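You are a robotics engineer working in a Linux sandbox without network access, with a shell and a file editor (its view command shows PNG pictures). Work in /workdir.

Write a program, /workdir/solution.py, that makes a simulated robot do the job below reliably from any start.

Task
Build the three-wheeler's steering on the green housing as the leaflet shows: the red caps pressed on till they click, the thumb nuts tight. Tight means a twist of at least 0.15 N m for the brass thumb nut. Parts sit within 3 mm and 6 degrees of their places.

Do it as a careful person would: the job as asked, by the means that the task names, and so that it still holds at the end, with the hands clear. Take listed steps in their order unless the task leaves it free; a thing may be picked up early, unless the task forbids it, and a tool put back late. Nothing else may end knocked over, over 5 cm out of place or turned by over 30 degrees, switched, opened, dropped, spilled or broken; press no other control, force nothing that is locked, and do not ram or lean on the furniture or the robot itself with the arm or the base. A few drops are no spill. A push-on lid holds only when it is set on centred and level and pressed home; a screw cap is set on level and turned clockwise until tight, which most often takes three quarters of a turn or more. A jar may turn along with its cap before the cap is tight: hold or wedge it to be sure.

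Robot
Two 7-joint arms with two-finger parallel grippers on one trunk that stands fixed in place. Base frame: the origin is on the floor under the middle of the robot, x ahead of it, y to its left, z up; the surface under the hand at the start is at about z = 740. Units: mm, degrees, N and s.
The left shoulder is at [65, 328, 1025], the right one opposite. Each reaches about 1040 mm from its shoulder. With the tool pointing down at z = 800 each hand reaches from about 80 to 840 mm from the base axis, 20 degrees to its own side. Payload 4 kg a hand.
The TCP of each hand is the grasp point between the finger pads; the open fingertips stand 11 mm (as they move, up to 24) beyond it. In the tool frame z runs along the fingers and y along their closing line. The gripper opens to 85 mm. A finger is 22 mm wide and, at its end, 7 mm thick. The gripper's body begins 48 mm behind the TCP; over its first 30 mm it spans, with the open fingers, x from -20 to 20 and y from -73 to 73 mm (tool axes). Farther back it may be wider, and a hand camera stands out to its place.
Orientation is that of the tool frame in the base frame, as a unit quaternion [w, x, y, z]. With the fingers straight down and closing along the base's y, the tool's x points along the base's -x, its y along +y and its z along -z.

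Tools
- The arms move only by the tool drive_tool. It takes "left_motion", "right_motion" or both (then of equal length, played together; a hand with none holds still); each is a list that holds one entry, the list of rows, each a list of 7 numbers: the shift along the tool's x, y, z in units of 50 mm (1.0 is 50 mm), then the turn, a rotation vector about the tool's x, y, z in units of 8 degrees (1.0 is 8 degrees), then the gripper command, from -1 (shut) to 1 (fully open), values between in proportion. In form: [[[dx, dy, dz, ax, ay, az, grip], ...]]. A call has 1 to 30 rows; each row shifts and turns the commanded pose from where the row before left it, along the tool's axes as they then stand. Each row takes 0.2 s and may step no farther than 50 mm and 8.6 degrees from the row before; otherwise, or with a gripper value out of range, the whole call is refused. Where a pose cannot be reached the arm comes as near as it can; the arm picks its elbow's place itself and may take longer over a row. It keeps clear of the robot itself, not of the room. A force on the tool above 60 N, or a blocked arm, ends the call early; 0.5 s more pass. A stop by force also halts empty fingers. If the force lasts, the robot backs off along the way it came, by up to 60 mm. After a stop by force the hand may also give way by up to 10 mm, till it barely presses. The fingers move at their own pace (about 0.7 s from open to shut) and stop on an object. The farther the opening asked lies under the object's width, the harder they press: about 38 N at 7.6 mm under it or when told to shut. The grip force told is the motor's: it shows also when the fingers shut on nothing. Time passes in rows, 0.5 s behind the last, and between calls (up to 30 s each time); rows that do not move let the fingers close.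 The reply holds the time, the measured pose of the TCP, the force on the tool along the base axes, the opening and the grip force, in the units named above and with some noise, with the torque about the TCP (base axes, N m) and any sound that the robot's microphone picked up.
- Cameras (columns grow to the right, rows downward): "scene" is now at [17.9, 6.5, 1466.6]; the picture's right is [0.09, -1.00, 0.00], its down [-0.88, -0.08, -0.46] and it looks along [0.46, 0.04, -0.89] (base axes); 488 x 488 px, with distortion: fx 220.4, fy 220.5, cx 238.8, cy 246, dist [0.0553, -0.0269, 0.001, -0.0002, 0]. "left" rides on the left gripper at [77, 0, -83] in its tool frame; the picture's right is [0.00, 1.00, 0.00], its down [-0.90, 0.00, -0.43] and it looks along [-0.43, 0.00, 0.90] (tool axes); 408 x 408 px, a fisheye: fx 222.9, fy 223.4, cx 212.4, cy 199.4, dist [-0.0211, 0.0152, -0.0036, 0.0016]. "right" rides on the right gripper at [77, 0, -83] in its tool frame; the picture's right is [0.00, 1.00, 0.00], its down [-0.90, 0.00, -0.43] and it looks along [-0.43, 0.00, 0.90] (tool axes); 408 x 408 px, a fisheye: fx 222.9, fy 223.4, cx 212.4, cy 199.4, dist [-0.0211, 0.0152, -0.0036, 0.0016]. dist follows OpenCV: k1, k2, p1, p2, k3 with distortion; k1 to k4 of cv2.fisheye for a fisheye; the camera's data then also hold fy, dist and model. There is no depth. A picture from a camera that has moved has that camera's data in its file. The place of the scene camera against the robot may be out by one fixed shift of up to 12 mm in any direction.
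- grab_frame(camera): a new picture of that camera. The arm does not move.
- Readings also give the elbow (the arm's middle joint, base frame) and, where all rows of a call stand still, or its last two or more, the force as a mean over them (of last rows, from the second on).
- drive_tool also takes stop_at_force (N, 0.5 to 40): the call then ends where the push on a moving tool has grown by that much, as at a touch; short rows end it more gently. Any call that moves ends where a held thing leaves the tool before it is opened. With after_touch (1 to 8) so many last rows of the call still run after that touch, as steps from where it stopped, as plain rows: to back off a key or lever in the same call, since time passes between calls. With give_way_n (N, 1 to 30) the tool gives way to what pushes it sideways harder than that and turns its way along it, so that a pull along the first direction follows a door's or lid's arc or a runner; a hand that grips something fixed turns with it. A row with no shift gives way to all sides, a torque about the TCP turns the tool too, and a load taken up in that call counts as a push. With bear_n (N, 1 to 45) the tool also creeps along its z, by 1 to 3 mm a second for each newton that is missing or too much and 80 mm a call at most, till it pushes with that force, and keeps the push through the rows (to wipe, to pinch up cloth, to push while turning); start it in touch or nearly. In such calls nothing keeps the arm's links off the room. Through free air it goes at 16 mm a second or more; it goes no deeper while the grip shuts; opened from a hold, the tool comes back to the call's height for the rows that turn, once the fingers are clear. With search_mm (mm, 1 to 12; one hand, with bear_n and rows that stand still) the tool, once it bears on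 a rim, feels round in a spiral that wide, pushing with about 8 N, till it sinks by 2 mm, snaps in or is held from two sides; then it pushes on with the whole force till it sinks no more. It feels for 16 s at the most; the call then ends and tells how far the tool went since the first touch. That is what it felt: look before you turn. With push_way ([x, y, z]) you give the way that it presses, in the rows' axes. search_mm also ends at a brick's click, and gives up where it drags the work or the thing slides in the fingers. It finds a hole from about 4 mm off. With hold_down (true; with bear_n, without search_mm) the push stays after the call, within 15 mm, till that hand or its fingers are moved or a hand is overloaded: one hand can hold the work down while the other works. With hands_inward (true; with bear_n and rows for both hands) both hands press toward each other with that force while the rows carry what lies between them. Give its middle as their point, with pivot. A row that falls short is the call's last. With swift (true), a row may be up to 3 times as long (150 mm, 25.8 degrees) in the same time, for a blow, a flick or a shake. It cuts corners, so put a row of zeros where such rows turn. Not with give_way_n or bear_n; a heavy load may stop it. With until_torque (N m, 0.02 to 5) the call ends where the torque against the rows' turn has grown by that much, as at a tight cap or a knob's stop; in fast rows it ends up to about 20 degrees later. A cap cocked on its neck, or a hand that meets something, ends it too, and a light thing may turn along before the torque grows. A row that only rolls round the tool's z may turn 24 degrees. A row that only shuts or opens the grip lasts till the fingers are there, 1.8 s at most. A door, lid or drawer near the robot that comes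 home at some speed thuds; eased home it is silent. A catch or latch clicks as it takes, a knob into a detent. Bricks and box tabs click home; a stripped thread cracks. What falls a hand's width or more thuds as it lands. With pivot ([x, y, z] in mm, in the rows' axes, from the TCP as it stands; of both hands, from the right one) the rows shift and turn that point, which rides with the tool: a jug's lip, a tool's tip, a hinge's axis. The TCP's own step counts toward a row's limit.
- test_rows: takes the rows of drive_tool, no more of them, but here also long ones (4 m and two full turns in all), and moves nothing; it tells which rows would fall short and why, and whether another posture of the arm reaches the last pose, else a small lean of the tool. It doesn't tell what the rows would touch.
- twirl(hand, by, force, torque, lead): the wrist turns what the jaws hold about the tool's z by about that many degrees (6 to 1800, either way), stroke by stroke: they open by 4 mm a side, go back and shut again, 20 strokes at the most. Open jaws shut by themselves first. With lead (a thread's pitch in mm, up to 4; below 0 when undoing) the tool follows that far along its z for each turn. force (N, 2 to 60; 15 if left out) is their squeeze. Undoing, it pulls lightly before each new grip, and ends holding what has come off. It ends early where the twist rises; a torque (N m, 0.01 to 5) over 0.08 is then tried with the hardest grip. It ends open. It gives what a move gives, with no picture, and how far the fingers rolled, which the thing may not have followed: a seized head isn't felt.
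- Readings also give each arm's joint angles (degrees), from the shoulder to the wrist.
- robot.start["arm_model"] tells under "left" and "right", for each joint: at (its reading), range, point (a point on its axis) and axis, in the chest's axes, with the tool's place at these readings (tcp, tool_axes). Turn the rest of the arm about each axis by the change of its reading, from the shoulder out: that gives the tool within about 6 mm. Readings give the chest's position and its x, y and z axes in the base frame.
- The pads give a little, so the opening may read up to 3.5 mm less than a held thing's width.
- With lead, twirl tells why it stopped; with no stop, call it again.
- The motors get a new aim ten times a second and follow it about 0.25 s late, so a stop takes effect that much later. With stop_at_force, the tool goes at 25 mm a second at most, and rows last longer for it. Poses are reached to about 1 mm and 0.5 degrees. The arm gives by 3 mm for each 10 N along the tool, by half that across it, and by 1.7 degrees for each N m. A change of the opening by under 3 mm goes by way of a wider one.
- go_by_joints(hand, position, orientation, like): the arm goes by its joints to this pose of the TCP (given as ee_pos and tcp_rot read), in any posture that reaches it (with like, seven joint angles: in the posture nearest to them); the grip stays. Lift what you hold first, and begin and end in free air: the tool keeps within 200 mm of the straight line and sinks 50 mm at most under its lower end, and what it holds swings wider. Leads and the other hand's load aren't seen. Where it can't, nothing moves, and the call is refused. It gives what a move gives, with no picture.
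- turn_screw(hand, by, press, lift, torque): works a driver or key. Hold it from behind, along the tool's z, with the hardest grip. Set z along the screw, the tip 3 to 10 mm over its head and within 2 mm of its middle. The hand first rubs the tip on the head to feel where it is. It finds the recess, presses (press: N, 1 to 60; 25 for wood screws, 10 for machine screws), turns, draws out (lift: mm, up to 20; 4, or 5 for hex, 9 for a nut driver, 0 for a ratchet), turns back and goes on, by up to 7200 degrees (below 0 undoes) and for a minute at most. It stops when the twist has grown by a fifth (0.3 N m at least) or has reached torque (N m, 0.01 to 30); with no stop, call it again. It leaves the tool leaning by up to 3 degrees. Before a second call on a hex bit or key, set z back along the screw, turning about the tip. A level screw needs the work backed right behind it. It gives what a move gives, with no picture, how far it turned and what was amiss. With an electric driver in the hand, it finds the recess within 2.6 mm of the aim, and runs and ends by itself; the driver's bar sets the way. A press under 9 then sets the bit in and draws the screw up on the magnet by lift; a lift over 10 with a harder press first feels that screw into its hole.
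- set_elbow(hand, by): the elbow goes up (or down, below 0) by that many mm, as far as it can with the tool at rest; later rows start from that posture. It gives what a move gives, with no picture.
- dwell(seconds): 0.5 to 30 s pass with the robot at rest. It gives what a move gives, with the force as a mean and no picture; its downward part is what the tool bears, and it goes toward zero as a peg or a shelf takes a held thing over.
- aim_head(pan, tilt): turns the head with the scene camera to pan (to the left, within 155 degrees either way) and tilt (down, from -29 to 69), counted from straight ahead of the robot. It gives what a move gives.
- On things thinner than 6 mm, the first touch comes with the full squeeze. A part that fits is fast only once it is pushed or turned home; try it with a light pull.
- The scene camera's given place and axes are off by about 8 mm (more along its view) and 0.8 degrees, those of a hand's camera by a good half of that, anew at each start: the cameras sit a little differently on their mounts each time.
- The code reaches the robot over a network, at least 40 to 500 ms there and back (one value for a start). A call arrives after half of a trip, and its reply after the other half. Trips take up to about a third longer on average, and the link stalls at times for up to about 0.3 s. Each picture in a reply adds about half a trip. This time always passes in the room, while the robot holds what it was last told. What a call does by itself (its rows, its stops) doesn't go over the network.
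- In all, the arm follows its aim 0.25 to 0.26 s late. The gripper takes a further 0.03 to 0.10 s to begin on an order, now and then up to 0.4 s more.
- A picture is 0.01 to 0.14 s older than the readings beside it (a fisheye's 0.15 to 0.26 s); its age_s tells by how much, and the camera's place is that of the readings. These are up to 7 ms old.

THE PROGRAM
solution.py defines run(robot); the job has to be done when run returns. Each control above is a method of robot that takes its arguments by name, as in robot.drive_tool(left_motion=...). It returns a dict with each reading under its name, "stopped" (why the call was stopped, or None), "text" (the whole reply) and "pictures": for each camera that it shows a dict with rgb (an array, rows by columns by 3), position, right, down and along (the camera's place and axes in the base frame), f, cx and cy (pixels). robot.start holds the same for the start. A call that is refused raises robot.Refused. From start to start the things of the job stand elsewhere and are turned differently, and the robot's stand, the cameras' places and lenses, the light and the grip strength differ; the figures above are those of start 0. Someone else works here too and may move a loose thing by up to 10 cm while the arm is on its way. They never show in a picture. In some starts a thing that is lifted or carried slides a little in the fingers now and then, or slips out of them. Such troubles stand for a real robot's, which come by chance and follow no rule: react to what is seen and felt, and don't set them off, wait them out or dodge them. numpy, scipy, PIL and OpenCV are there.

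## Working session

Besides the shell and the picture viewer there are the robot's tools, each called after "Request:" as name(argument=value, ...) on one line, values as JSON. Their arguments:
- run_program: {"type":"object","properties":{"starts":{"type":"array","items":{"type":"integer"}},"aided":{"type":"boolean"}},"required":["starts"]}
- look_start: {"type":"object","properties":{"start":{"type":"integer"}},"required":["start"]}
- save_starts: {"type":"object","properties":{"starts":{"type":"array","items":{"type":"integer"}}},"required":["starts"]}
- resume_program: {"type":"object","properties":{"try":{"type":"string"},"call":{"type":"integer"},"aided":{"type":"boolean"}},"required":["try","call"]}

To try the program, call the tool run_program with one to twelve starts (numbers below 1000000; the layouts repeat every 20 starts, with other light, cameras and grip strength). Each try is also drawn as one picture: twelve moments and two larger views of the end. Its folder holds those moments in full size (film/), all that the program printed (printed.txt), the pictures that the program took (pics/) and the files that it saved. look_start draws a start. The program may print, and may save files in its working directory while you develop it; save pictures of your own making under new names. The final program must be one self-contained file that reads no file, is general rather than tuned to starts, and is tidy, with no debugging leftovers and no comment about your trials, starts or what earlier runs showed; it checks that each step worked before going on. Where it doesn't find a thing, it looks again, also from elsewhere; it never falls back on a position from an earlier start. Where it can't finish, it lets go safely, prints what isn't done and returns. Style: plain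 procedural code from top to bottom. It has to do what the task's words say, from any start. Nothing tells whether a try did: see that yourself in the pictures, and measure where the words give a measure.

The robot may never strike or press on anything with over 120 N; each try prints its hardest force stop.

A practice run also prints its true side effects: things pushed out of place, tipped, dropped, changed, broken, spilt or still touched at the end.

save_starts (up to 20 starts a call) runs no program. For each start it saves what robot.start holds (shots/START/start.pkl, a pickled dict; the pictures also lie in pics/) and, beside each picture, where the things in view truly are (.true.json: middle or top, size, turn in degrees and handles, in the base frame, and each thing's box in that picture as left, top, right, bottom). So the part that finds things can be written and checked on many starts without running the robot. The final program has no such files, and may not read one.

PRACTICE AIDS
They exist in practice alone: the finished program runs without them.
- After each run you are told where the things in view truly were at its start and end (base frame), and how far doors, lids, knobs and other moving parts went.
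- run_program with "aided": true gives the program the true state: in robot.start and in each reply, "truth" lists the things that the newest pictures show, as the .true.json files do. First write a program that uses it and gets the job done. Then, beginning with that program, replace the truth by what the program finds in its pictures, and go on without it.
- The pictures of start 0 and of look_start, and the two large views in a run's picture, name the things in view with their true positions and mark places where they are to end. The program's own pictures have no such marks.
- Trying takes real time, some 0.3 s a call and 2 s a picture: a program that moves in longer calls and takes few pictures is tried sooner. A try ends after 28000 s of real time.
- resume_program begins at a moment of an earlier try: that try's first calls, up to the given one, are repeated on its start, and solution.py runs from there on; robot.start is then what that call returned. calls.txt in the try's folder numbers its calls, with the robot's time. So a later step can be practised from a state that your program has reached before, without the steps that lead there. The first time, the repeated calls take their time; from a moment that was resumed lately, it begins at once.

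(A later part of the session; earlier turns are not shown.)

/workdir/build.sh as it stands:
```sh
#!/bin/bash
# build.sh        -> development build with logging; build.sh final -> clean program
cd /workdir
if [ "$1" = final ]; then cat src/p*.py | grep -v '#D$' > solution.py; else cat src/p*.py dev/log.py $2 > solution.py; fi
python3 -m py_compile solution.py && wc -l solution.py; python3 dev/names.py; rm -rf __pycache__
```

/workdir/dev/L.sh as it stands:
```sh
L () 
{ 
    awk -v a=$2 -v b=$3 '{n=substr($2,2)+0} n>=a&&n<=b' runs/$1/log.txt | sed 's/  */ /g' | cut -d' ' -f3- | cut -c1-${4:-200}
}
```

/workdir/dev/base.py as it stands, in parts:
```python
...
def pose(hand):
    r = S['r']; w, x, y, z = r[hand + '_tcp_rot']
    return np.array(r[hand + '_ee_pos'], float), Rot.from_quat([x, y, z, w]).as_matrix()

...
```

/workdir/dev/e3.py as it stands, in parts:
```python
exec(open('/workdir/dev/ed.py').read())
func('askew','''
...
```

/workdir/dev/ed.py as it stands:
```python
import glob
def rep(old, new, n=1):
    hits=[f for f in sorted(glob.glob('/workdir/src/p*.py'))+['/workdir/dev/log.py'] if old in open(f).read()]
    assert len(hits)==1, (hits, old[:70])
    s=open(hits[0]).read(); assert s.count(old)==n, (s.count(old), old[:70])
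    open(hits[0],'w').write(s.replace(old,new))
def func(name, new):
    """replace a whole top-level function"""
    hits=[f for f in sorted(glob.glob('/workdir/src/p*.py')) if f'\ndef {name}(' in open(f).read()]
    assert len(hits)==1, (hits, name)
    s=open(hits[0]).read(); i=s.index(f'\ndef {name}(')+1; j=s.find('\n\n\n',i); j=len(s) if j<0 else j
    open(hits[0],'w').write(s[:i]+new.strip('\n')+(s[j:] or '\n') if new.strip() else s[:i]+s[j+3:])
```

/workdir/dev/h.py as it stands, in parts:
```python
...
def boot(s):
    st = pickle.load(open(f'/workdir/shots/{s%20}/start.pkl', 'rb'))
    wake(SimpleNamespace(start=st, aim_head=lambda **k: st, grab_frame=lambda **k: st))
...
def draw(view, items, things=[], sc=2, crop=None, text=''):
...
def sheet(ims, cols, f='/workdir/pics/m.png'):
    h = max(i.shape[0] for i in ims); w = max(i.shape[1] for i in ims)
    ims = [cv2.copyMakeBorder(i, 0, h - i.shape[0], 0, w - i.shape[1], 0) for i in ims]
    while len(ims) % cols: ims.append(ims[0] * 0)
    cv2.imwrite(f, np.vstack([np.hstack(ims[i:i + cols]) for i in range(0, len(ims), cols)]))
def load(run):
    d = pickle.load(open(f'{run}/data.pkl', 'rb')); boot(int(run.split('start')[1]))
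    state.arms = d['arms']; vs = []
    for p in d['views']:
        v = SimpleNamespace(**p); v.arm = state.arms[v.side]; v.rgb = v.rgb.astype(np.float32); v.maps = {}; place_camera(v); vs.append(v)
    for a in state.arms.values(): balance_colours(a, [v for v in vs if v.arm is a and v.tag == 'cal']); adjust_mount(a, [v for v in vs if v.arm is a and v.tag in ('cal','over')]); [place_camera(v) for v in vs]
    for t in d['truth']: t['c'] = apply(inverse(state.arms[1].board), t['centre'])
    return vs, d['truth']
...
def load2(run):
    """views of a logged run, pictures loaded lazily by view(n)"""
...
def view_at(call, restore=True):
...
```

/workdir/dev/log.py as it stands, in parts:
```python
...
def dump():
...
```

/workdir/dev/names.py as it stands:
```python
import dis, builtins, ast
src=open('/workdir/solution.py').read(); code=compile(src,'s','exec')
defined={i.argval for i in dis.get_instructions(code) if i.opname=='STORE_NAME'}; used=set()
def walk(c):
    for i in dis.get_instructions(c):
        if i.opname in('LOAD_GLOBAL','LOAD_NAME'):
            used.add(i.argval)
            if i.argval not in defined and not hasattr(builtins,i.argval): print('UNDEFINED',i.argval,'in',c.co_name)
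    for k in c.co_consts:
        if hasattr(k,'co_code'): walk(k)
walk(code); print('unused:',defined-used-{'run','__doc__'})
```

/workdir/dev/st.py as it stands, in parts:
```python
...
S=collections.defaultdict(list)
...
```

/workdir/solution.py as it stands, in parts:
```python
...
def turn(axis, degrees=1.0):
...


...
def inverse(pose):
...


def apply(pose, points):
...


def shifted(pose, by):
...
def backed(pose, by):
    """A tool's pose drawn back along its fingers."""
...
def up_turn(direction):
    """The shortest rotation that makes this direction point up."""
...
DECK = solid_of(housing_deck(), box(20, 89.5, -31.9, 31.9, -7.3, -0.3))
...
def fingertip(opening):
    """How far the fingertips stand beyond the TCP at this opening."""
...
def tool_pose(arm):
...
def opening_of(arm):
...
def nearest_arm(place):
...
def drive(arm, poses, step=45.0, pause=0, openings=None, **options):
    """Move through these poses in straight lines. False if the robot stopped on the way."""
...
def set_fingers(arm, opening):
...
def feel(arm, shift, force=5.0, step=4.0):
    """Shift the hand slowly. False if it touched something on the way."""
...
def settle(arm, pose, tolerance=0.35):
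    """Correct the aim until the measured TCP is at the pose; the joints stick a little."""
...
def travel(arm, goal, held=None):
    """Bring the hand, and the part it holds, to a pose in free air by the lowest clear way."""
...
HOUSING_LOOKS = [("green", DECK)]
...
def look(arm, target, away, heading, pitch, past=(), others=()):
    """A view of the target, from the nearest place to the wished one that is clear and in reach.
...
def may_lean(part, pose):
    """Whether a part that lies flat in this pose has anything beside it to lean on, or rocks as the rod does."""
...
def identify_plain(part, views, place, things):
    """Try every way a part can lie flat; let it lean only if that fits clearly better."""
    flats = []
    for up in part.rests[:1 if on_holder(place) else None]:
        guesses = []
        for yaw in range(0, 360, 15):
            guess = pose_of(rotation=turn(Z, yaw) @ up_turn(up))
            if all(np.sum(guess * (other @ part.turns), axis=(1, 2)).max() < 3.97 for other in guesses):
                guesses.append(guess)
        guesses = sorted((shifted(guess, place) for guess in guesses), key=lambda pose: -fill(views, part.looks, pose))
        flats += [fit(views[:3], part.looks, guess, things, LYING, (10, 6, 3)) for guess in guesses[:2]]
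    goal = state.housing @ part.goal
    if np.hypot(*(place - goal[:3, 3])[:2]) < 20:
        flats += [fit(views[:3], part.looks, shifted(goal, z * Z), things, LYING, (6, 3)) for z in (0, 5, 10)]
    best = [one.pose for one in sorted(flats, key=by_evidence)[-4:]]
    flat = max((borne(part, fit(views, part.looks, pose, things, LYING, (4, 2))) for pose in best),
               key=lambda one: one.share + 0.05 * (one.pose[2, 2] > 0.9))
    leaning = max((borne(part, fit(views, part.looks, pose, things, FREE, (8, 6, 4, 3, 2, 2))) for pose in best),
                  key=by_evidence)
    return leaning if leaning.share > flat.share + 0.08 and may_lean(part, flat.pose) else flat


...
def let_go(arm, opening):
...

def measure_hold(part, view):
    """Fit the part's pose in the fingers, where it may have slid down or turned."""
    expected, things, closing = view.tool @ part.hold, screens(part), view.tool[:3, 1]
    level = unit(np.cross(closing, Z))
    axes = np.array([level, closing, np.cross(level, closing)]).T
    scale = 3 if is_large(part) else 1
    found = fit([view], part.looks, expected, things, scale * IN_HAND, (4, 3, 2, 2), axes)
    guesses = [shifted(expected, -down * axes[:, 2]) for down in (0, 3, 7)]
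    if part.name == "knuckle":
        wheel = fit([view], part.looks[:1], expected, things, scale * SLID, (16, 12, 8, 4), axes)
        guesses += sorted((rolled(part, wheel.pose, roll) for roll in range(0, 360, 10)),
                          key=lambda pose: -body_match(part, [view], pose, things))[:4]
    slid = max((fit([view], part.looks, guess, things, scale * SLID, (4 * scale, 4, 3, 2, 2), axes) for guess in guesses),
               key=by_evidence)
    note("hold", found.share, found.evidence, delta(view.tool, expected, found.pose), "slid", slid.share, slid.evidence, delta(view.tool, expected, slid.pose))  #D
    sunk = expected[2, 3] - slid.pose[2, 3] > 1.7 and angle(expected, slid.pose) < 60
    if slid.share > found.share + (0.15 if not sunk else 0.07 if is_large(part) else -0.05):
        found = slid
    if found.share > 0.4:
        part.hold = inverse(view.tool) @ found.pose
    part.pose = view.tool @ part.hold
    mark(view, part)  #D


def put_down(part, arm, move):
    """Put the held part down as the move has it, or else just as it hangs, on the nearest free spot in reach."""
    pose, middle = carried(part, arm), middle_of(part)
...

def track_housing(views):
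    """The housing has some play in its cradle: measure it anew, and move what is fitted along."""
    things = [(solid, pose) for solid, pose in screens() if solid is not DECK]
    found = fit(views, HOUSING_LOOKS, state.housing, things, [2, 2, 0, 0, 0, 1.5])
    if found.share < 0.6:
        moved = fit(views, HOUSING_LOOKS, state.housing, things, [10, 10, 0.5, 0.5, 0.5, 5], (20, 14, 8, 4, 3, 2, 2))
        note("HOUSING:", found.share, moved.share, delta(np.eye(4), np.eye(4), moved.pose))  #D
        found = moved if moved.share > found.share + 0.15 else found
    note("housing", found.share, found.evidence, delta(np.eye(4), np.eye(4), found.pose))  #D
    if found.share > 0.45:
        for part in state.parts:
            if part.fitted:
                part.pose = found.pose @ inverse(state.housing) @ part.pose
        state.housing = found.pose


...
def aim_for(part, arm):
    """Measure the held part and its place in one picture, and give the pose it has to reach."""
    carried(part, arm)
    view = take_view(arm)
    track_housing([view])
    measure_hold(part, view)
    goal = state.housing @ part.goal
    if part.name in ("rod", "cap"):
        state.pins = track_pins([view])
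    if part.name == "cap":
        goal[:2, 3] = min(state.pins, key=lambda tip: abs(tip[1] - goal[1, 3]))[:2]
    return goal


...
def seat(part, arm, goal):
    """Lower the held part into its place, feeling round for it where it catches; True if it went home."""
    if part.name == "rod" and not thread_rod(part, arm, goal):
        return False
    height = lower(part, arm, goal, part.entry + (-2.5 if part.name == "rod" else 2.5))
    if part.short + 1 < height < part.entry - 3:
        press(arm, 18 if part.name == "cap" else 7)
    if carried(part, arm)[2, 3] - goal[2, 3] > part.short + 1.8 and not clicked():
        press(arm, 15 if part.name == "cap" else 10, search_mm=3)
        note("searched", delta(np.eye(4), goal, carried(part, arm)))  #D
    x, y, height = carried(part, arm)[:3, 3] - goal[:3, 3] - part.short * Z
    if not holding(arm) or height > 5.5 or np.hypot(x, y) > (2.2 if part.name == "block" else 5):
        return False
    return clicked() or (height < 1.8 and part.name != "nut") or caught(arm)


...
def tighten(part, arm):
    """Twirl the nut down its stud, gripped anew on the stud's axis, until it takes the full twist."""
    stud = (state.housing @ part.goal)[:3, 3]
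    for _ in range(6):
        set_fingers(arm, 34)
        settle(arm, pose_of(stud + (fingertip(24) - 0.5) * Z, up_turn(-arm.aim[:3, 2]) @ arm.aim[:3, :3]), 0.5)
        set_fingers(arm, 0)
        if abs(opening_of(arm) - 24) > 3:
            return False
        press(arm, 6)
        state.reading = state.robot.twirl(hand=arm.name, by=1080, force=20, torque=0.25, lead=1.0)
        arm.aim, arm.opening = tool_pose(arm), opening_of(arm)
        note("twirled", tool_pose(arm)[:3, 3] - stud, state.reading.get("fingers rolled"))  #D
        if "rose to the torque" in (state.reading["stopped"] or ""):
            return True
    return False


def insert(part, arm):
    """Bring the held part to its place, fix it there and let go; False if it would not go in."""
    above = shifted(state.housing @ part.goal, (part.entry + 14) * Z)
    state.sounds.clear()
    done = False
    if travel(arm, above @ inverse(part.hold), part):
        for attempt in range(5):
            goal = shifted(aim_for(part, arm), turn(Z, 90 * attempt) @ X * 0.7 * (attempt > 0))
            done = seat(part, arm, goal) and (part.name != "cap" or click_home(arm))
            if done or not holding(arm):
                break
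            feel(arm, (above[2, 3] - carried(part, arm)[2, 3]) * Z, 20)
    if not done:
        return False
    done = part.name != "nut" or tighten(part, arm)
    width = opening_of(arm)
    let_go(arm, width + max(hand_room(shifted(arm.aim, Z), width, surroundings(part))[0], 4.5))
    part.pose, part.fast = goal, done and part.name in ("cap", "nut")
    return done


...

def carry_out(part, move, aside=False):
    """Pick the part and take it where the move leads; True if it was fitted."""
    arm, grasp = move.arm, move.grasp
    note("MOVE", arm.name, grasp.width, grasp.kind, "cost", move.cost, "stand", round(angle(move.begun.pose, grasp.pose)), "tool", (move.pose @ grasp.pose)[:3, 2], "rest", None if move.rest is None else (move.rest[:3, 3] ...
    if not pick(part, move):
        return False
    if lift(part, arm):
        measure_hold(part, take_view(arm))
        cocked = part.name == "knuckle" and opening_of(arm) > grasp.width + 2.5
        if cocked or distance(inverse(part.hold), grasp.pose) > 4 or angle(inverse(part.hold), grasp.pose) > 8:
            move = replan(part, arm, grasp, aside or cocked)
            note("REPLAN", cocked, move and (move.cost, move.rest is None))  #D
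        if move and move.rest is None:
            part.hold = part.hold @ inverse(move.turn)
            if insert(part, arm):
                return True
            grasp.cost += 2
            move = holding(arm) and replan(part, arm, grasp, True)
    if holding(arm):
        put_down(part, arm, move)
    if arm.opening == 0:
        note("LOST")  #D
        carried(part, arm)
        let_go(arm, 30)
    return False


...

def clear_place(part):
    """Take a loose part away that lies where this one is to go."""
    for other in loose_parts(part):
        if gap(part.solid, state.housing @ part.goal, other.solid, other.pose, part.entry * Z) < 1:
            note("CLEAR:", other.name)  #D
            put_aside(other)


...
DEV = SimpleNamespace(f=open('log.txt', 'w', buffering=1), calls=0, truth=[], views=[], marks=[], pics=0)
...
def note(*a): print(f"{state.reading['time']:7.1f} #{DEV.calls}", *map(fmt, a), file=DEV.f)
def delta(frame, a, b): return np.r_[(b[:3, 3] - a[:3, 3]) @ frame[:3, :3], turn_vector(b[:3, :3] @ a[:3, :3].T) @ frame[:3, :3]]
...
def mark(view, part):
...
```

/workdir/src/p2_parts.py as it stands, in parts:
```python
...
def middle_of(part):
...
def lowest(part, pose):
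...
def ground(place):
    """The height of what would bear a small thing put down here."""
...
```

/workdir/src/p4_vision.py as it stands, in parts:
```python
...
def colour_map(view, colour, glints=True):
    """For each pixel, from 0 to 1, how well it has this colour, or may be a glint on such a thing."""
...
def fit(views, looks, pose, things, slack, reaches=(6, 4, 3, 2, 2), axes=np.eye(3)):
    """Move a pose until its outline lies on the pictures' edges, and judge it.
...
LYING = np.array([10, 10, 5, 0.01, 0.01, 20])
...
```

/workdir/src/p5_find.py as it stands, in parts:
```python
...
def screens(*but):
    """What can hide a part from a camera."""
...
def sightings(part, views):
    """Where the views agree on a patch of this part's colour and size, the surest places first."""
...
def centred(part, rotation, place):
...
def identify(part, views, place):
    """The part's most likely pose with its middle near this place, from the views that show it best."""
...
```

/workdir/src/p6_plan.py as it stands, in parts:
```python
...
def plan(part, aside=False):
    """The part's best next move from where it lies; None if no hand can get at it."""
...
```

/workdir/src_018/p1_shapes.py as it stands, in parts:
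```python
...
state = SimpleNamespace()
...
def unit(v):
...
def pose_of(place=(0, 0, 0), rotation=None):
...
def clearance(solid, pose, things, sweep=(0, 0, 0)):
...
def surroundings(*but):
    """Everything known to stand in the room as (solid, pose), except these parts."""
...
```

```bash
cd /workdir && source dev/L.sh; L 019_start49 490 521 190; for n in reflector block bush knuckle rod cap plate nut; do echo -n "$n: "; cat runs/01[579]*/log.txt | grep -B1 "intool $n" | grep ' hold ' | sed 's/  */ /g; s/\[[^]]*\]//g' | awk '{print ($4>$7?$4:$7)}' | sort -n | head -14 | tr '\n' ' '; echo; done; python3 dev/st.py '015*' searched | tail -8
```

```text
#491 housing 0.86 106.51 [ 0.5 0.6 0. 0. 0. -0.4]
#491 hold 0.70 10.48 [-0.1 0. 0. -0. -0.2 0. ] slid 0.73 11.41 [-0.2 0. 0.2 -0.1 -1.7 0. ]
#491 intool cap [ 0.6 -0.5 20.3] err [-0.3 1. 0.3] tilt 0 1
#491 pin 0.65 [-48.8 69.7 31.4] 0.66 10.05 [-48.9 69.7 31.4]
#491 pin 0.53 [-50.7 -68.6 33.1] 0.50 11.61 [-50.6 -68.6 33.1]
#496 ! drive_tool ['heard: snap'] [-0.2, -0.5, -0.3] [0.9, -0.7, 4.4]
#496 lowered [ 0.2 0.9 -1.1 0. -0.1 -0.3] [0.9, -0.7, 4.4] False
#501 elbow -16.40 755.54
#507 elbow 12.40 798.81
#508 housing 0.89 288.10 [ 0.2 0.4 0. 0. 0. -0.5]
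#508 sits 0.85 44.72 [-0.7 -0.4 0.1 2.4 0.4 -0.4]
#508 ? cap [-51.1 -67.6 29.1] tilt 2 [-0. 0. 1.] truth [-51.2 -67.1 28.9] err [ 0.1 -0.6 0.3] tilt 2 yaw 152.00
#508 checkpoint 10
#508 ===== plate 0.00
#514 examined plate [ 139.7 -105.2 -26.9] True
#514 ? plate [ 139.8 -104.8 -23.4] tilt 15 [ 0.3 -0. 1. ] truth [ 139.9 -105. -26.1] err [-0. 0.2 2.8] tilt 0 yaw -90.00
#514 MOVE right 32 plain cost 0.42 stand 0 tool [ 0.3 -0. -1. ] rest None
#516 recheck 0.76 87.57 [ 0.2 -0. 0. ]
reflector: 0.75 0.78 0.80 0.81 0.82 0.83 0.84 0.85 0.85 0.86 0.86 0.86 0.87 0.87 
block: 0.55 0.55 0.58 0.61 0.67 0.67 0.68 0.69 0.70 0.70 0.71 0.71 0.71 0.71 
bush: 0.36 0.44 0.47 0.53 0.56 0.56 0.57 0.57 0.58 0.59 0.59 0.60 0.60 0.60 
knuckle: 0.21 0.33 0.38 0.41 0.48 0.49 0.55 0.56 0.60 0.61 0.61 0.61 0.62 0.63 
rod: 0.33 0.36 0.61 0.63 0.66 0.67 0.68 0.69 0.71 0.73 0.73 0.74 0.74 0.74 
cap: 0.00 0.00 0.00 0.00 0.00 0.52 0.58 0.63 0.65 0.68 0.70 0.72 0.73 0.74 
plate: 0.81 0.86 0.89 0.89 0.89 0.89 0.90 0.91 0.92 0.92 0.92 0.93 0.93 0.93 
nut: 0.59 0.73 0.75 0.76 0.76 0.77 0.77 0.77 0.78 0.79 0.80 0.81 0.81 0.81 
015_start2 #697 intool rod [ 0.7 0. 32. ] err [-0.8 -0.2 6.1] tilt 109 90 was None
015_start7 #154 intool block [-6.8 -0.8 28.5] err [-0.8 0.8 -0.3] tilt 8 0 was [-7.1, -0.1, 29.3]
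searched block 6 min [-2.2 -2.6 -0.6] max [0.6 1.2 1.7]
searched bush 9 min [-1.3 -1.7  4.7] max [1.  0.8 6.2]
searched knuckle 7 min [-0.4 -0.3 -1. ] max [0.9 1.2 0.1]
searched nut 1 min [-1.3  1.7  0.1] max [-1.3  1.7  0.1]
searched reflector 2 min [-1.1 -0.9 -0.2] max [-0.2  2.3 -0. ]
searched rod 1 min [ 0.5  1.  -1.7] max [ 0.5  1.  -1.7]
```

```bash
cd /workdir && export OMP_NUM_THREADS=1 OPENBLAS_NUM_THREADS=1; cat > dev/d14.py <<'EOF'
exec(open('/workdir/dev/h.py').read())
load2('019_start49')
cs=[v['call'] for v in D['views'] if 509<=v['call']<=514]; print(cs)
vs=[view_at(c) for c in cs]; p=state.parts[10]; th=screens(p); print(p.pose)
flat=fit(vs,p.looks,pose_of([139.9,-105,-26.1]),th,LYING); print(flat.share,flat.pose[:3,3])
for pl in sightings(p,vs)[:2]+[middle_of(p)]:
    g=identify(p,vs,pl); print(pl,g.share,g.pose[:3,3],g.pose[2,:3])
ims=[draw(v,[(p.looks,flat.pose)],th,sc=2,crop=210) for v in vs]
for v in vs:
    v.rgb=np.dstack([colour_map(v,'blue')*255]*3); ims.append(draw(v,[(p.looks,flat.pose)],th,sc=2,crop=210))
sheet(ims,3)
EOF
python3 dev/d14.py
```

```text
[510, 512, 514]
[[   1.     -0.      0.    139.67]
 [   0.      1.     -0.   -105.18]
 [  -0.      0.      1.    -26.93]
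 [   0.      0.      0.      1.  ]]
0.7914112201061704 [ 139.95 -104.89  -25.94]
[ 132.33 -106.25  -35.8 ] 0.8892732318355181 [ 139.84 -104.78  -23.36] [ 0.26 -0.01  0.97]
[ 139.67 -105.18  -26.93] 0.8896990062411635 [ 139.84 -104.78  -23.36] [ 0.26 -0.01  0.97]
```

View /workdir/pics/m.png

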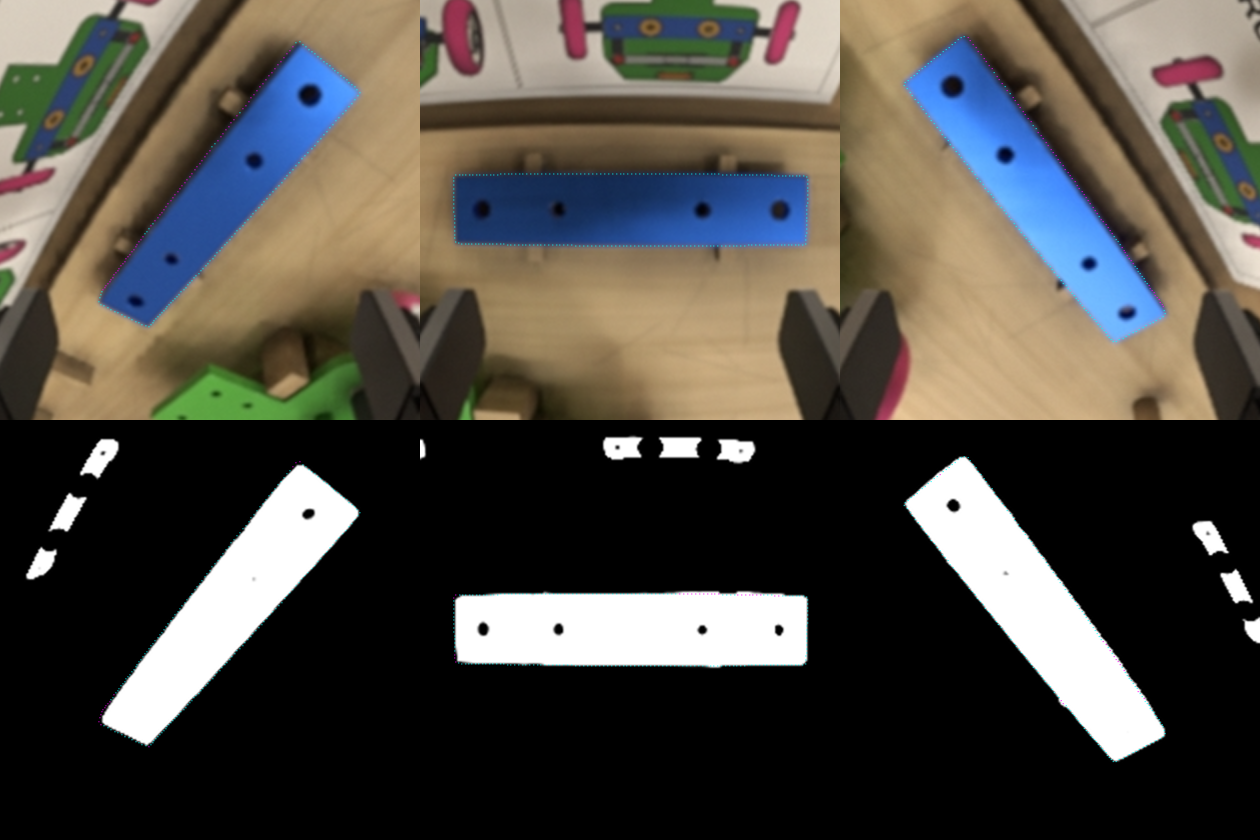

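```bash
cd /workdir && cat runs/01[579]*/log.txt | awk '/=====/{n=$4} /CLEAR/{n=$4} /gripped/{k=n" "int($5+.5); a[k]=a[k]" "sprintf("%.1f",$4-$5)} END{for(k in a) print k":"a[k]}' | python3 -c "
import sys,numpy as np
for l in sorted(sys.stdin):
    k,v=l.split(':'); v=np.sort(np.array(v.split(),float)); print(k,len(v),v[:3],np.median(v),v[-5:])"
```

```text
block 16 44 [-0.3 -0.3 -0.2] 0.0 [0.1 0.2 0.2 0.2 0.3]
block 26 42 [-0.3 -0.2 -0.2] 0.0 [0.2 0.3 0.3 8.6 9.3]
bush 21 111 [-20.5 -20.5 -20.5] -0.4 [0.4 0.4 0.4 0.5 0.7]
bush 24 1 [-24.] -24.0 [-24.]
cap 12 1 [0.] 0.0 [0.]
cap 15 60 [-0.9 -0.8 -0.8] -0.2 [0.1 0.1 0.1 0.1 0.1]
knuckle 24 94 [-24.  -24.  -23.9] 0.0 [3.9 4.2 4.2 5.1 5.5]
knuckle 30 5 [-6.6 -6.3 -6.3] -6.3 [-6.6 -6.3 -6.3 -6.  -6. ]
knuckle 39 5 [-14.9 -14.7 -14.6] -14.6 [-14.9 -14.7 -14.6 -14.6 -14.4]
knuckle 51 3 [-26.9 -26.7 -25.6] -26.7 [-26.9 -26.7 -25.6]
knuckle 7 9 [1. 1. 1.] 1.1 [1.1 1.1 1.1 1.1 1.2]
nut 24 68 [-0.5 -0.4 -0.4] 0.7 [1.  1.  1.1 1.1 1.1]
plate 32 32 [-32.   -0.3  -0.3] 0.0 [0.3 0.3 0.9 1.  1.3]
reflector 28 1 [-0.1] -0.1 [-0.1]
reflector 40 37 [-0.3 -0.2 -0.2] 0.0 [ 0.1  0.1  0.2  0.2 16.3]
reflector 7 7 [-0.1 -0.1  0. ] 0.1 [0.  0.1 0.3 0.3 0.4]
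rod 10 2 [0. 0.] 0.0 [0. 0.]
rod 15 1 [-0.7] -0.7 [-0.7]
rod 24 3 [-0.1  0.   0. ] 0.0 [-0.1  0.   0. ]
rod 28 36 [-0.3 -0.2 -0.2] 0.0 [0.1 0.2 0.3 0.3 0.3]
rod 51 1 [-26.7] -26.7 [-26.7]
rod 8 5 [15.5 15.5 15.9] 15.9 [15.5 15.5 15.9 15.9 16.4]
```

```bash
cd /workdir && grep -n 'gripped [0-9.]* 8 ' runs/01[5679]*/log.txt | cut -c1-120; grep -n 'gripped 3[23]\.[0-9]* 32' runs/01[579]*/log.txt | awk '$5>32.6' | cut -c1-100
```

```text
runs/017_start11/log.txt:239: 1043.2 #524 gripped 24.40 8 [ 0.1 -0.9 -4.5]
runs/017_start11/log.txt:246: 1088.5 #540 gripped 23.50 8 [ 0.5  0.3 -4.5]
runs/017_start11/log.txt:254: 1138.9 #560 gripped 23.50 8 [-0.2 -0.2 -5.5]
runs/017_start11/log.txt:262: 1189.3 #581 gripped 23.90 8 [-1.   0.  -7.1]
runs/017_start11/log.txt:269: 1233.8 #597 gripped 23.90 8 [ 1.5  0.6 -4.6]
runs/015_start1/log.txt:209:  794.9 #415 gripped 33.30 32 [1.  0.2 0.1]
runs/019_start41/log.txt:289: 1347.3 #602 gripped 33.00 32 [ 1.1 -0.1 -0.1]
runs/019_start49/log.txt:237:  947.4 #522 gripped 32.90 32 [-0.4  0.3  0.6]
```

```bash
cd /workdir && export OMP_NUM_THREADS=1 OPENBLAS_NUM_THREADS=1; python3 - <<'EOF'
exec(open('dev/ed.py').read())
rep('''        cocked = part.name == "knuckle" and opening_of(arm) > grasp.width + 2.5
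''','''        cocked = opening_of(arm) > grasp.width + COCKED.get(part.name, 1.8)
''')
rep('''def carry_out(part''','''COCKED = {"knuckle": 2.5, "plate": 0.6}


def carry_out(part''')
rep('''where it may have slid down or turned."""''','''where it may have slid down or turned; False if it is not there."""''')
rep('''    mark(view, part)  #D


def put_down''','''    mark(view, part)  #D
    return found.share > 0.15


def put_down''')
rep('''and give the pose it has to reach."""''','''and give the pose it has to reach, if it is seen."""''')
rep('''    measure_hold(part, view)
    goal = state.housing @ part.goal
''','''    if not measure_hold(part, view):
        return None
    goal = state.housing @ part.goal
''')
rep('''            goal = shifted(aim_for(part, arm), turn(Z, 90 * attempt) @ X * 0.7 * (attempt > 0))
''','''            goal = aim_for(part, arm)
            if goal is None:
                break
            goal = shifted(goal, turn(Z, 90 * attempt) @ X * 0.7 * (attempt > 0))
''')
rep('''    return leaning if leaning.share > flat.share + 0.08 and may_lean(part, flat.pose) else flat
''','''    margin = 0.2 if part.name == "plate" else 0.08
    return leaning if leaning.share > flat.share + margin and may_lean(part, flat.pose) else flat
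''')
func('press','''
def press(arm, force, depth=0, **options):
    """Bear straight down with this force, long enough to sink by this depth."""
    drive(arm, [arm.aim], pause=2 + int(depth / 2), bear_n=force, push_way=(-arm.aim[2, :3]).tolist(), **options)
''')
rep('''press(arm, 18 if part.name == "cap" else 7)''','''press(arm, 18 if part.name == "cap" else 8, height - part.short)''')
rep('''    stud = (state.housing @ part.goal)[:3, 3]
    for _ in range(6):
        set_fingers(arm, 34)
        settle(arm, pose_of(stud + (fingertip(24) - 0.5) * Z, up_turn(-arm.aim[:3, 2]) @ arm.aim[:3, :3]), 0.5)
''','''    stud = state.housing @ part.goal
    for _ in range(6):
        set_fingers(arm, 34)
        roll = stud[:3, :3].T @ arm.aim[:3, :3]
        settle(arm, stud @ pose_of((fingertip(24) - 0.5) * Z, up_turn(-roll[:, 2]) @ roll), 0.5)
''')
rep("tool_pose(arm)[:3, 3] - stud, state","tool_pose(arm)[:3, 3] - stud[:3, 3], state")
EOF
cat > dev/t_resume.py <<'EOF'

def take_stock():
    d = pickle.load(open(RESUME, 'rb'))
    state.arms, state.cloth, state.housing = d['arms'], d['cloth'], d['housing']; DEV.calls = d['calls']
    for p, (pose, fitted) in zip(state.parts, d['parts']): p.pose, p.fitted = pose, fitted
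    return True
_install = install
def install(part): return part.fitted or _install(part)
def make_arm(*a): return None
EOF
grep checkpoint runs/019_start42/log.txt | tail -2;  grep checkpoint runs/019_start41/log.txt | tail -1; grep -l cp dev/t*.py; ./build.sh dev dev/t_resume.py; echo "RESUME='/workdir/runs/019_start42/cp8.pkl'" >> solution.py
```

```text
  913.9 #399 checkpoint 7
 1054.0 #469 checkpoint 8
 1730.6 #705 checkpoint 12
1925 solution.py
UNDEFINED RESUME in take_stock
unused: {'os', 'copy'}
```

Request:
resume_program(try="019_start42", call=469, aided=true)

```text
start 42: the program ran to its end; ended at 1871 s after 226 calls; force stops 0; side effects: none; picture: runs/020_start42/film.png
truly, at the start (base frame, mm): white nylon bush middle [566.0, 231.0, 762.0], turned -90.0 degrees; pink wheel knuckle middle [796.0, 519.0, 769.0], turned -2.0 degrees; yellow return block middle [524.0, 124.0, 760.0], turned -66.0 degrees; white nylon bush middle [566.0, -159.0, 762.0], turned -90.0 degrees; pink wheel knuckle middle [693.0, -305.0, 782.0], turned -7.0 degrees; yellow return block middle [628.0, -281.0, 760.0], turned -90.0 degrees; silver track rod middle [621.0, 457.0, 750.0], turned -18.0 degrees; blue clamp plate middle [776.0, -69.0, 766.0], turned -90.0 degrees; orange reflector middle [470.0, -15.0, 754.0], turned -177.0 degrees; red push-on cap middle [566.0, 291.0, 766.0], turned 90.0 degrees; brass thumb nut middle [566.0, 351.0, 766.0], turned 90.0 degrees; red push-on cap middle [566.0, -219.0, 766.0], turned 90.0 degrees; brass thumb nut middle [566.0, -279.0, 766.0], turned 90.0 degrees; green steering housing middle [637.0, 36.0, 811.0], turned -90.0 degrees; steering board middle [666.0, 36.0, 776.0], turned -90.0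 degrees
truly, at the end (base frame, mm): pink wheel knuckle middle [634.0, 132.0, 809.0], turned -94.0 degrees; yellow return block middle [583.0, 61.0, 804.0], turned -94.0 degrees; pink wheel knuckle middle [622.0, -53.0, 809.0], turned -94.0 degrees; yellow return block middle [581.0, 24.0, 804.0], turned 86.0 degrees; silver track rod middle [582.0, 43.0, 817.0], turned -94.0 degrees; blue clamp plate middle [633.0, 40.0, 827.0], turned -93.0 degrees; orange reflector middle [555.0, 44.0, 812.0], turned -94.0 degrees; red push-on cap middle [587.0, 111.0, 825.0], turned 103.0 degrees; brass thumb nut middle [635.0, 71.0, 837.0], turned 70.0 degrees; red push-on cap middle [578.0, -26.0, 826.0], turned 156.0 degrees; brass thumb nut middle [631.0, 7.0, 837.0], turned 51.0 degrees
The steering is built.
```

```bash
cd /workdir && export OMP_NUM_THREADS=1 OPENBLAS_NUM_THREADS=1; python3 - <<'EOF'
exec(open('dev/ed.py').read())
func('track_housing','''
def move_housing(pose):
    for part in state.parts:
        if part.fitted:
            part.pose = pose @ inverse(state.housing) @ part.pose
    state.housing = pose


def track_housing(views):
    """The housing has some play in its cradle: measure it anew, more freely if it seems shifted or tipped."""
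    things = [(solid, pose) for solid, pose in screens() if solid is not DECK]
    found = fit(views, HOUSING_LOOKS, state.housing, things, [2, 2, 0, 0, 0, 1.5])
    for tip in (0, 0.5) if found.share < 0.75 else ():
        moved = fit(views, HOUSING_LOOKS, state.housing, things, [10, 10, tip, tip, tip, 5], (20, 14, 8, 4, 3, 2, 2))
        note("HOUSING:", found.share, moved.share, delta(np.eye(4), np.eye(4), moved.pose))  #D
        found = moved if moved.share > found.share + 0.12 else found
    note("housing", found.share, found.evidence, delta(np.eye(4), np.eye(4), found.pose))  #D
    if found.share > 0.45:
        move_housing(found.pose)


def reseat_housing():
    """If the housing rides on its cradle's front stop, push it back with the fingertips until it drops in."""
    x, y, z = apply(state.housing, DECK.points[:, 0].min() * X)
    if z < 2.5:
        return
    note("RESEAT:", x, y, z)  #D
    arm = nearest_arm([x, y, z])
    arm.opening = 20.0
    tool = pose_of([x - 17, y, fingertip(20) - 1.5], turn(Y, 180))
    if travel(arm, backed(tool, 30)):
        settle(arm, backed(tool, 25))
        feel(arm, -25 * Z)
        feel(arm, (-80 - x) * X, 6, 1)
        feel(arm, -6 * X)
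        let_go(arm, 20)
        move_housing(np.eye(4))
        track_housing([look(arm, (0, 0, 0), 210, -arm.side * heading, 55) for heading in (60, 150, 240)])
''')
rep('''    clear_place(part)
    if not locate''','''    reseat_housing()
    clear_place(part)
    if not locate''')
EOF
./build.sh dev dev/t_resume.py; cat >> solution.py <<'EOF'
RESUME='/workdir/runs/019_start42/cp8.pkl'
def install(part): return part.fitted or (part is state.parts[8] and _install(part))
EOF
```

```text
1949 solution.py
UNDEFINED RESUME in take_stock
unused: {'os', 'copy'}
```

Request:
resume_program(try="019_start42", call=469, aided=true)

```text
start 42: the program ran to its end; ended at 1195 s after 68 calls; force stops 0; side effects: none; picture: runs/021_start42/film.png
truly, at the start (base frame, mm): white nylon bush middle [566.0, 231.0, 762.0], turned -90.0 degrees; pink wheel knuckle middle [796.0, 519.0, 769.0], turned -2.0 degrees; yellow return block middle [524.0, 124.0, 760.0], turned -66.0 degrees; white nylon bush middle [566.0, -159.0, 762.0], turned -90.0 degrees; pink wheel knuckle middle [693.0, -305.0, 782.0], turned -7.0 degrees; yellow return block middle [628.0, -281.0, 760.0], turned -90.0 degrees; silver track rod middle [621.0, 457.0, 750.0], turned -18.0 degrees; blue clamp plate middle [776.0, -69.0, 766.0], turned -90.0 degrees; orange reflector middle [470.0, -15.0, 754.0], turned -177.0 degrees; red push-on cap middle [566.0, 291.0, 766.0], turned 90.0 degrees; brass thumb nut middle [566.0, 351.0, 766.0], turned 90.0 degrees; red push-on cap middle [566.0, -219.0, 766.0], turned 90.0 degrees; brass thumb nut middle [566.0, -279.0, 766.0], turned 90.0 degrees; green steering housing middle [637.0, 36.0, 811.0], turned -90.0 degrees; steering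 board middle [666.0, 36.0, 776.0], turned -90.0 degrees
truly, at the end (base frame, mm): pink wheel knuckle middle [633.0, 128.0, 807.0], turned -91.0 degrees; yellow return block middle [587.0, 54.0, 800.0], turned -90.0 degrees; pink wheel knuckle middle [633.0, -57.0, 807.0], turned -91.0 degrees; yellow return block middle [587.0, 17.0, 800.0], turned 90.0 degrees; silver track rod middle [586.0, 37.0, 813.0], turned -90.0 degrees; blue clamp plate middle [776.0, -69.0, 766.0], turned -90.0 degrees; orange reflector middle [559.0, 36.0, 806.0], turned -90.0 degrees; red push-on cap middle [586.0, 105.0, 821.0], turned 106.0 degrees; brass thumb nut middle [566.0, 351.0, 766.0], turned 90.0 degrees; red push-on cap middle [566.0, -219.0, 766.0], turned 90.0 degrees; brass thumb nut middle [566.0, -279.0, 766.0], turned 90.0 degrees
Not fitted: cap, plate, nut, nut
```

```bash
cd /workdir; cut -c1-170 runs/021_start42/log.txt
```

```text
 1054.3 #469 checkpoint 0
 1054.3 #469 checkpoint 1
 1054.3 #469 checkpoint 2
 1054.3 #469 checkpoint 3
 1054.3 #469 checkpoint 4
 1054.3 #469 checkpoint 5
 1054.3 #469 checkpoint 6
 1054.3 #469 checkpoint 7
 1054.3 #469 checkpoint 8
 1054.3 #469 ===== cap 68.00
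 1054.3 #469 RESEAT: -99.31 -1.70 4.85
 1062.5 #472 elbow -5.50 444.14
 1089.4 #485 elbow 21.30 482.81
 1096.9 #488 elbow 21.20 471.06
 1105.1 #493 housing 0.83 288.14 [ 0.3 -0.3  0.   0.   0.  -0. ]
 1120.4 #499 examined cap [-69.7 255.4 -27.5] True
 1120.4 #499   ? cap [-69.5 255.3 -26. ] tilt 0 [-0.  0.  1.] truth [-69.5 255.  -26.1] err [0.  0.3 0.1] tilt 0 yaw 90.00
 1120.4 #499 MOVE left 15 plain cost 0.00 stand 0 tool [-0.  0. -1.] rest None
 1128.2 #502 elbow -17.00 269.79
 1128.2 #503 recheck 0.98 19.28 [ 0.  -0.3  0. ]
 1140.3 #512 gripped 14.80 15 [-0.2 -0.8  3.3]
 1142.3 #514 hold 0.88 16.18 [ 0.2 -0.1  0.1 -0.  -0.3 -0. ] slid 0.91 14.17 [-0.1 -0.1  0.6 -0.  -2.3 -0. ]
 1142.3 #514   intool cap [-0.2 -0.6 19.9] err [ 0.8  0.5 -0.2] tilt 0 1
 1147.4 #516 housing 0.83 120.87 [ 0.4  0.1  0.   0.   0.  -0. ]
 1147.4 #516 hold 0.67 9.01 [ 0.1 -0.   0.   0.  -0.2  0. ] slid 0.73 11.10 [-0.1 -0.   0.5 -0.  -1.6  0. ]
 1147.4 #516   intool cap [ 0.2  0.5 20. ] err [ 0.6 -0.6 -0.2] tilt 0 1
 1147.4 #516 pin 0.74 [-49.2  68.9  32.6] 0.81 27.79 [-49.3  68.8  32.6]
 1147.4 #516 pin 0.61 [-47.7 -71.1  33.6] 0.62 10.37 [-47.7 -71.   33.6]
 1153.2 #522    ! drive_tool ['heard: snap']  [-0.8, -0.3, 2.4] [0.0, 0.2, -0.6]
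 1156.3 #522 lowered [-0.7 -0.2 -0.3  0.2  0.1 -0.1] [-0.8, -0.3, 2.4] False
 1172.9 #528 elbow 14.10 421.88
 1186.2 #534 elbow -14.80 387.11
 1186.2 #535 housing 0.83 253.79 [ 0.3 -0.1  0.   0.   0.   0.1]
 1186.2 #535 sits 0.84 42.83 [ 0.1  1.6 -0.4  0.4  0.2  0. ]
 1186.2 #535   ? cap [-49.8  69.4  28.6] tilt 0 [-0.  0.  1.] truth [-49.9  68.9  28.9] err [ 0.2  0.4 -0.2] tilt 2 yaw 106.00
 1186.2 #535 checkpoint 9
 1194.6 #537 END cpu 3.02
```

```bash
cd /workdir && export OMP_NUM_THREADS=1 OPENBLAS_NUM_THREADS=1; cat > dev/mc.py <<'EOF'
exec(open('/workdir/dev/h.py').read())
rng=np.random.default_rng(int(sys.argv[2])); mode=sys.argv[1]; N=int(sys.argv[3]); res=[]
runs=sorted(glob.glob('/workdir/runs/019*'))
def setup(r,k):
    d=pickle.load(open(f'{r}/cp0.pkl','rb')); state.arms,state.cloth=d['arms'],d['cloth']; state.housing=np.eye(4)
    for n,(p,(pose,_)) in enumerate(zip(state.parts,d['parts'])): p.pose=p.goal if n<k else pose
    return state.parts[k]
boot(0)
if N:
  for it in range(N):
    r=runs[rng.integers(len(runs))]; k=rng.integers(13) if mode=='drop' else rng.choice([0,1,2,5,6,5,6,7]); p=setup(r,k)
    if p.pose is None: continue
    a=middle_of(p)[:2]
    for _ in range(50):
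        if mode=='drop': xy=a+(p.goal[:2,3]-a)*min(1,rng.uniform(0,1.3))+rng.normal(0,30,2)
        elif mode=='moved': xy=a+(turn(Z,rng.uniform(0,360))@X)[:2]*rng.uniform(30,100)
        else: xy=np.array([rng.uniform(-220,260),rng.uniform(-470,500)])
        up=p.rests[rng.integers(len(p.rests))] if p.name not in('bush','plate') and (mode=='drop' or rng.random()<.4) else p.rests[0]
        if p.name=='rod' and up[2]==1: up=unit([0,.195,1])
        if p.name=='rod' and up[2]==-1: up=unit([0,.23,-1])
        q=centred(p,turn(Z,rng.uniform(0,360))@up_turn(up),np.array([*xy,0])); q=shifted(q,(ground(xy)-lowest(p,q))*Z)
        if clearance(p.solid,shifted(q,.3*Z),surroundings(p))>0: break
    else: continue
    p.pose=q; t=time.time(); m=plan(p)
    res.append((r,k,q,m and (m.cost,m.grasp.kind,m.rest is None),time.time()-t))
    pickle.dump(res,open(f'/workdir/dev/mc_{mode}.pkl','wb'))
EOF
mkdir -p /tmp/mc; (nohup sh -c 'python3 dev/mc.py drop 1 600; python3 dev/mc.py start 2 400' > /tmp/mc/out 2>&1 &); ./build.sh; sleep 20; cat /tmp/mc/out
```

```text
1940 solution.py
unused: {'copy', 'os'}
```

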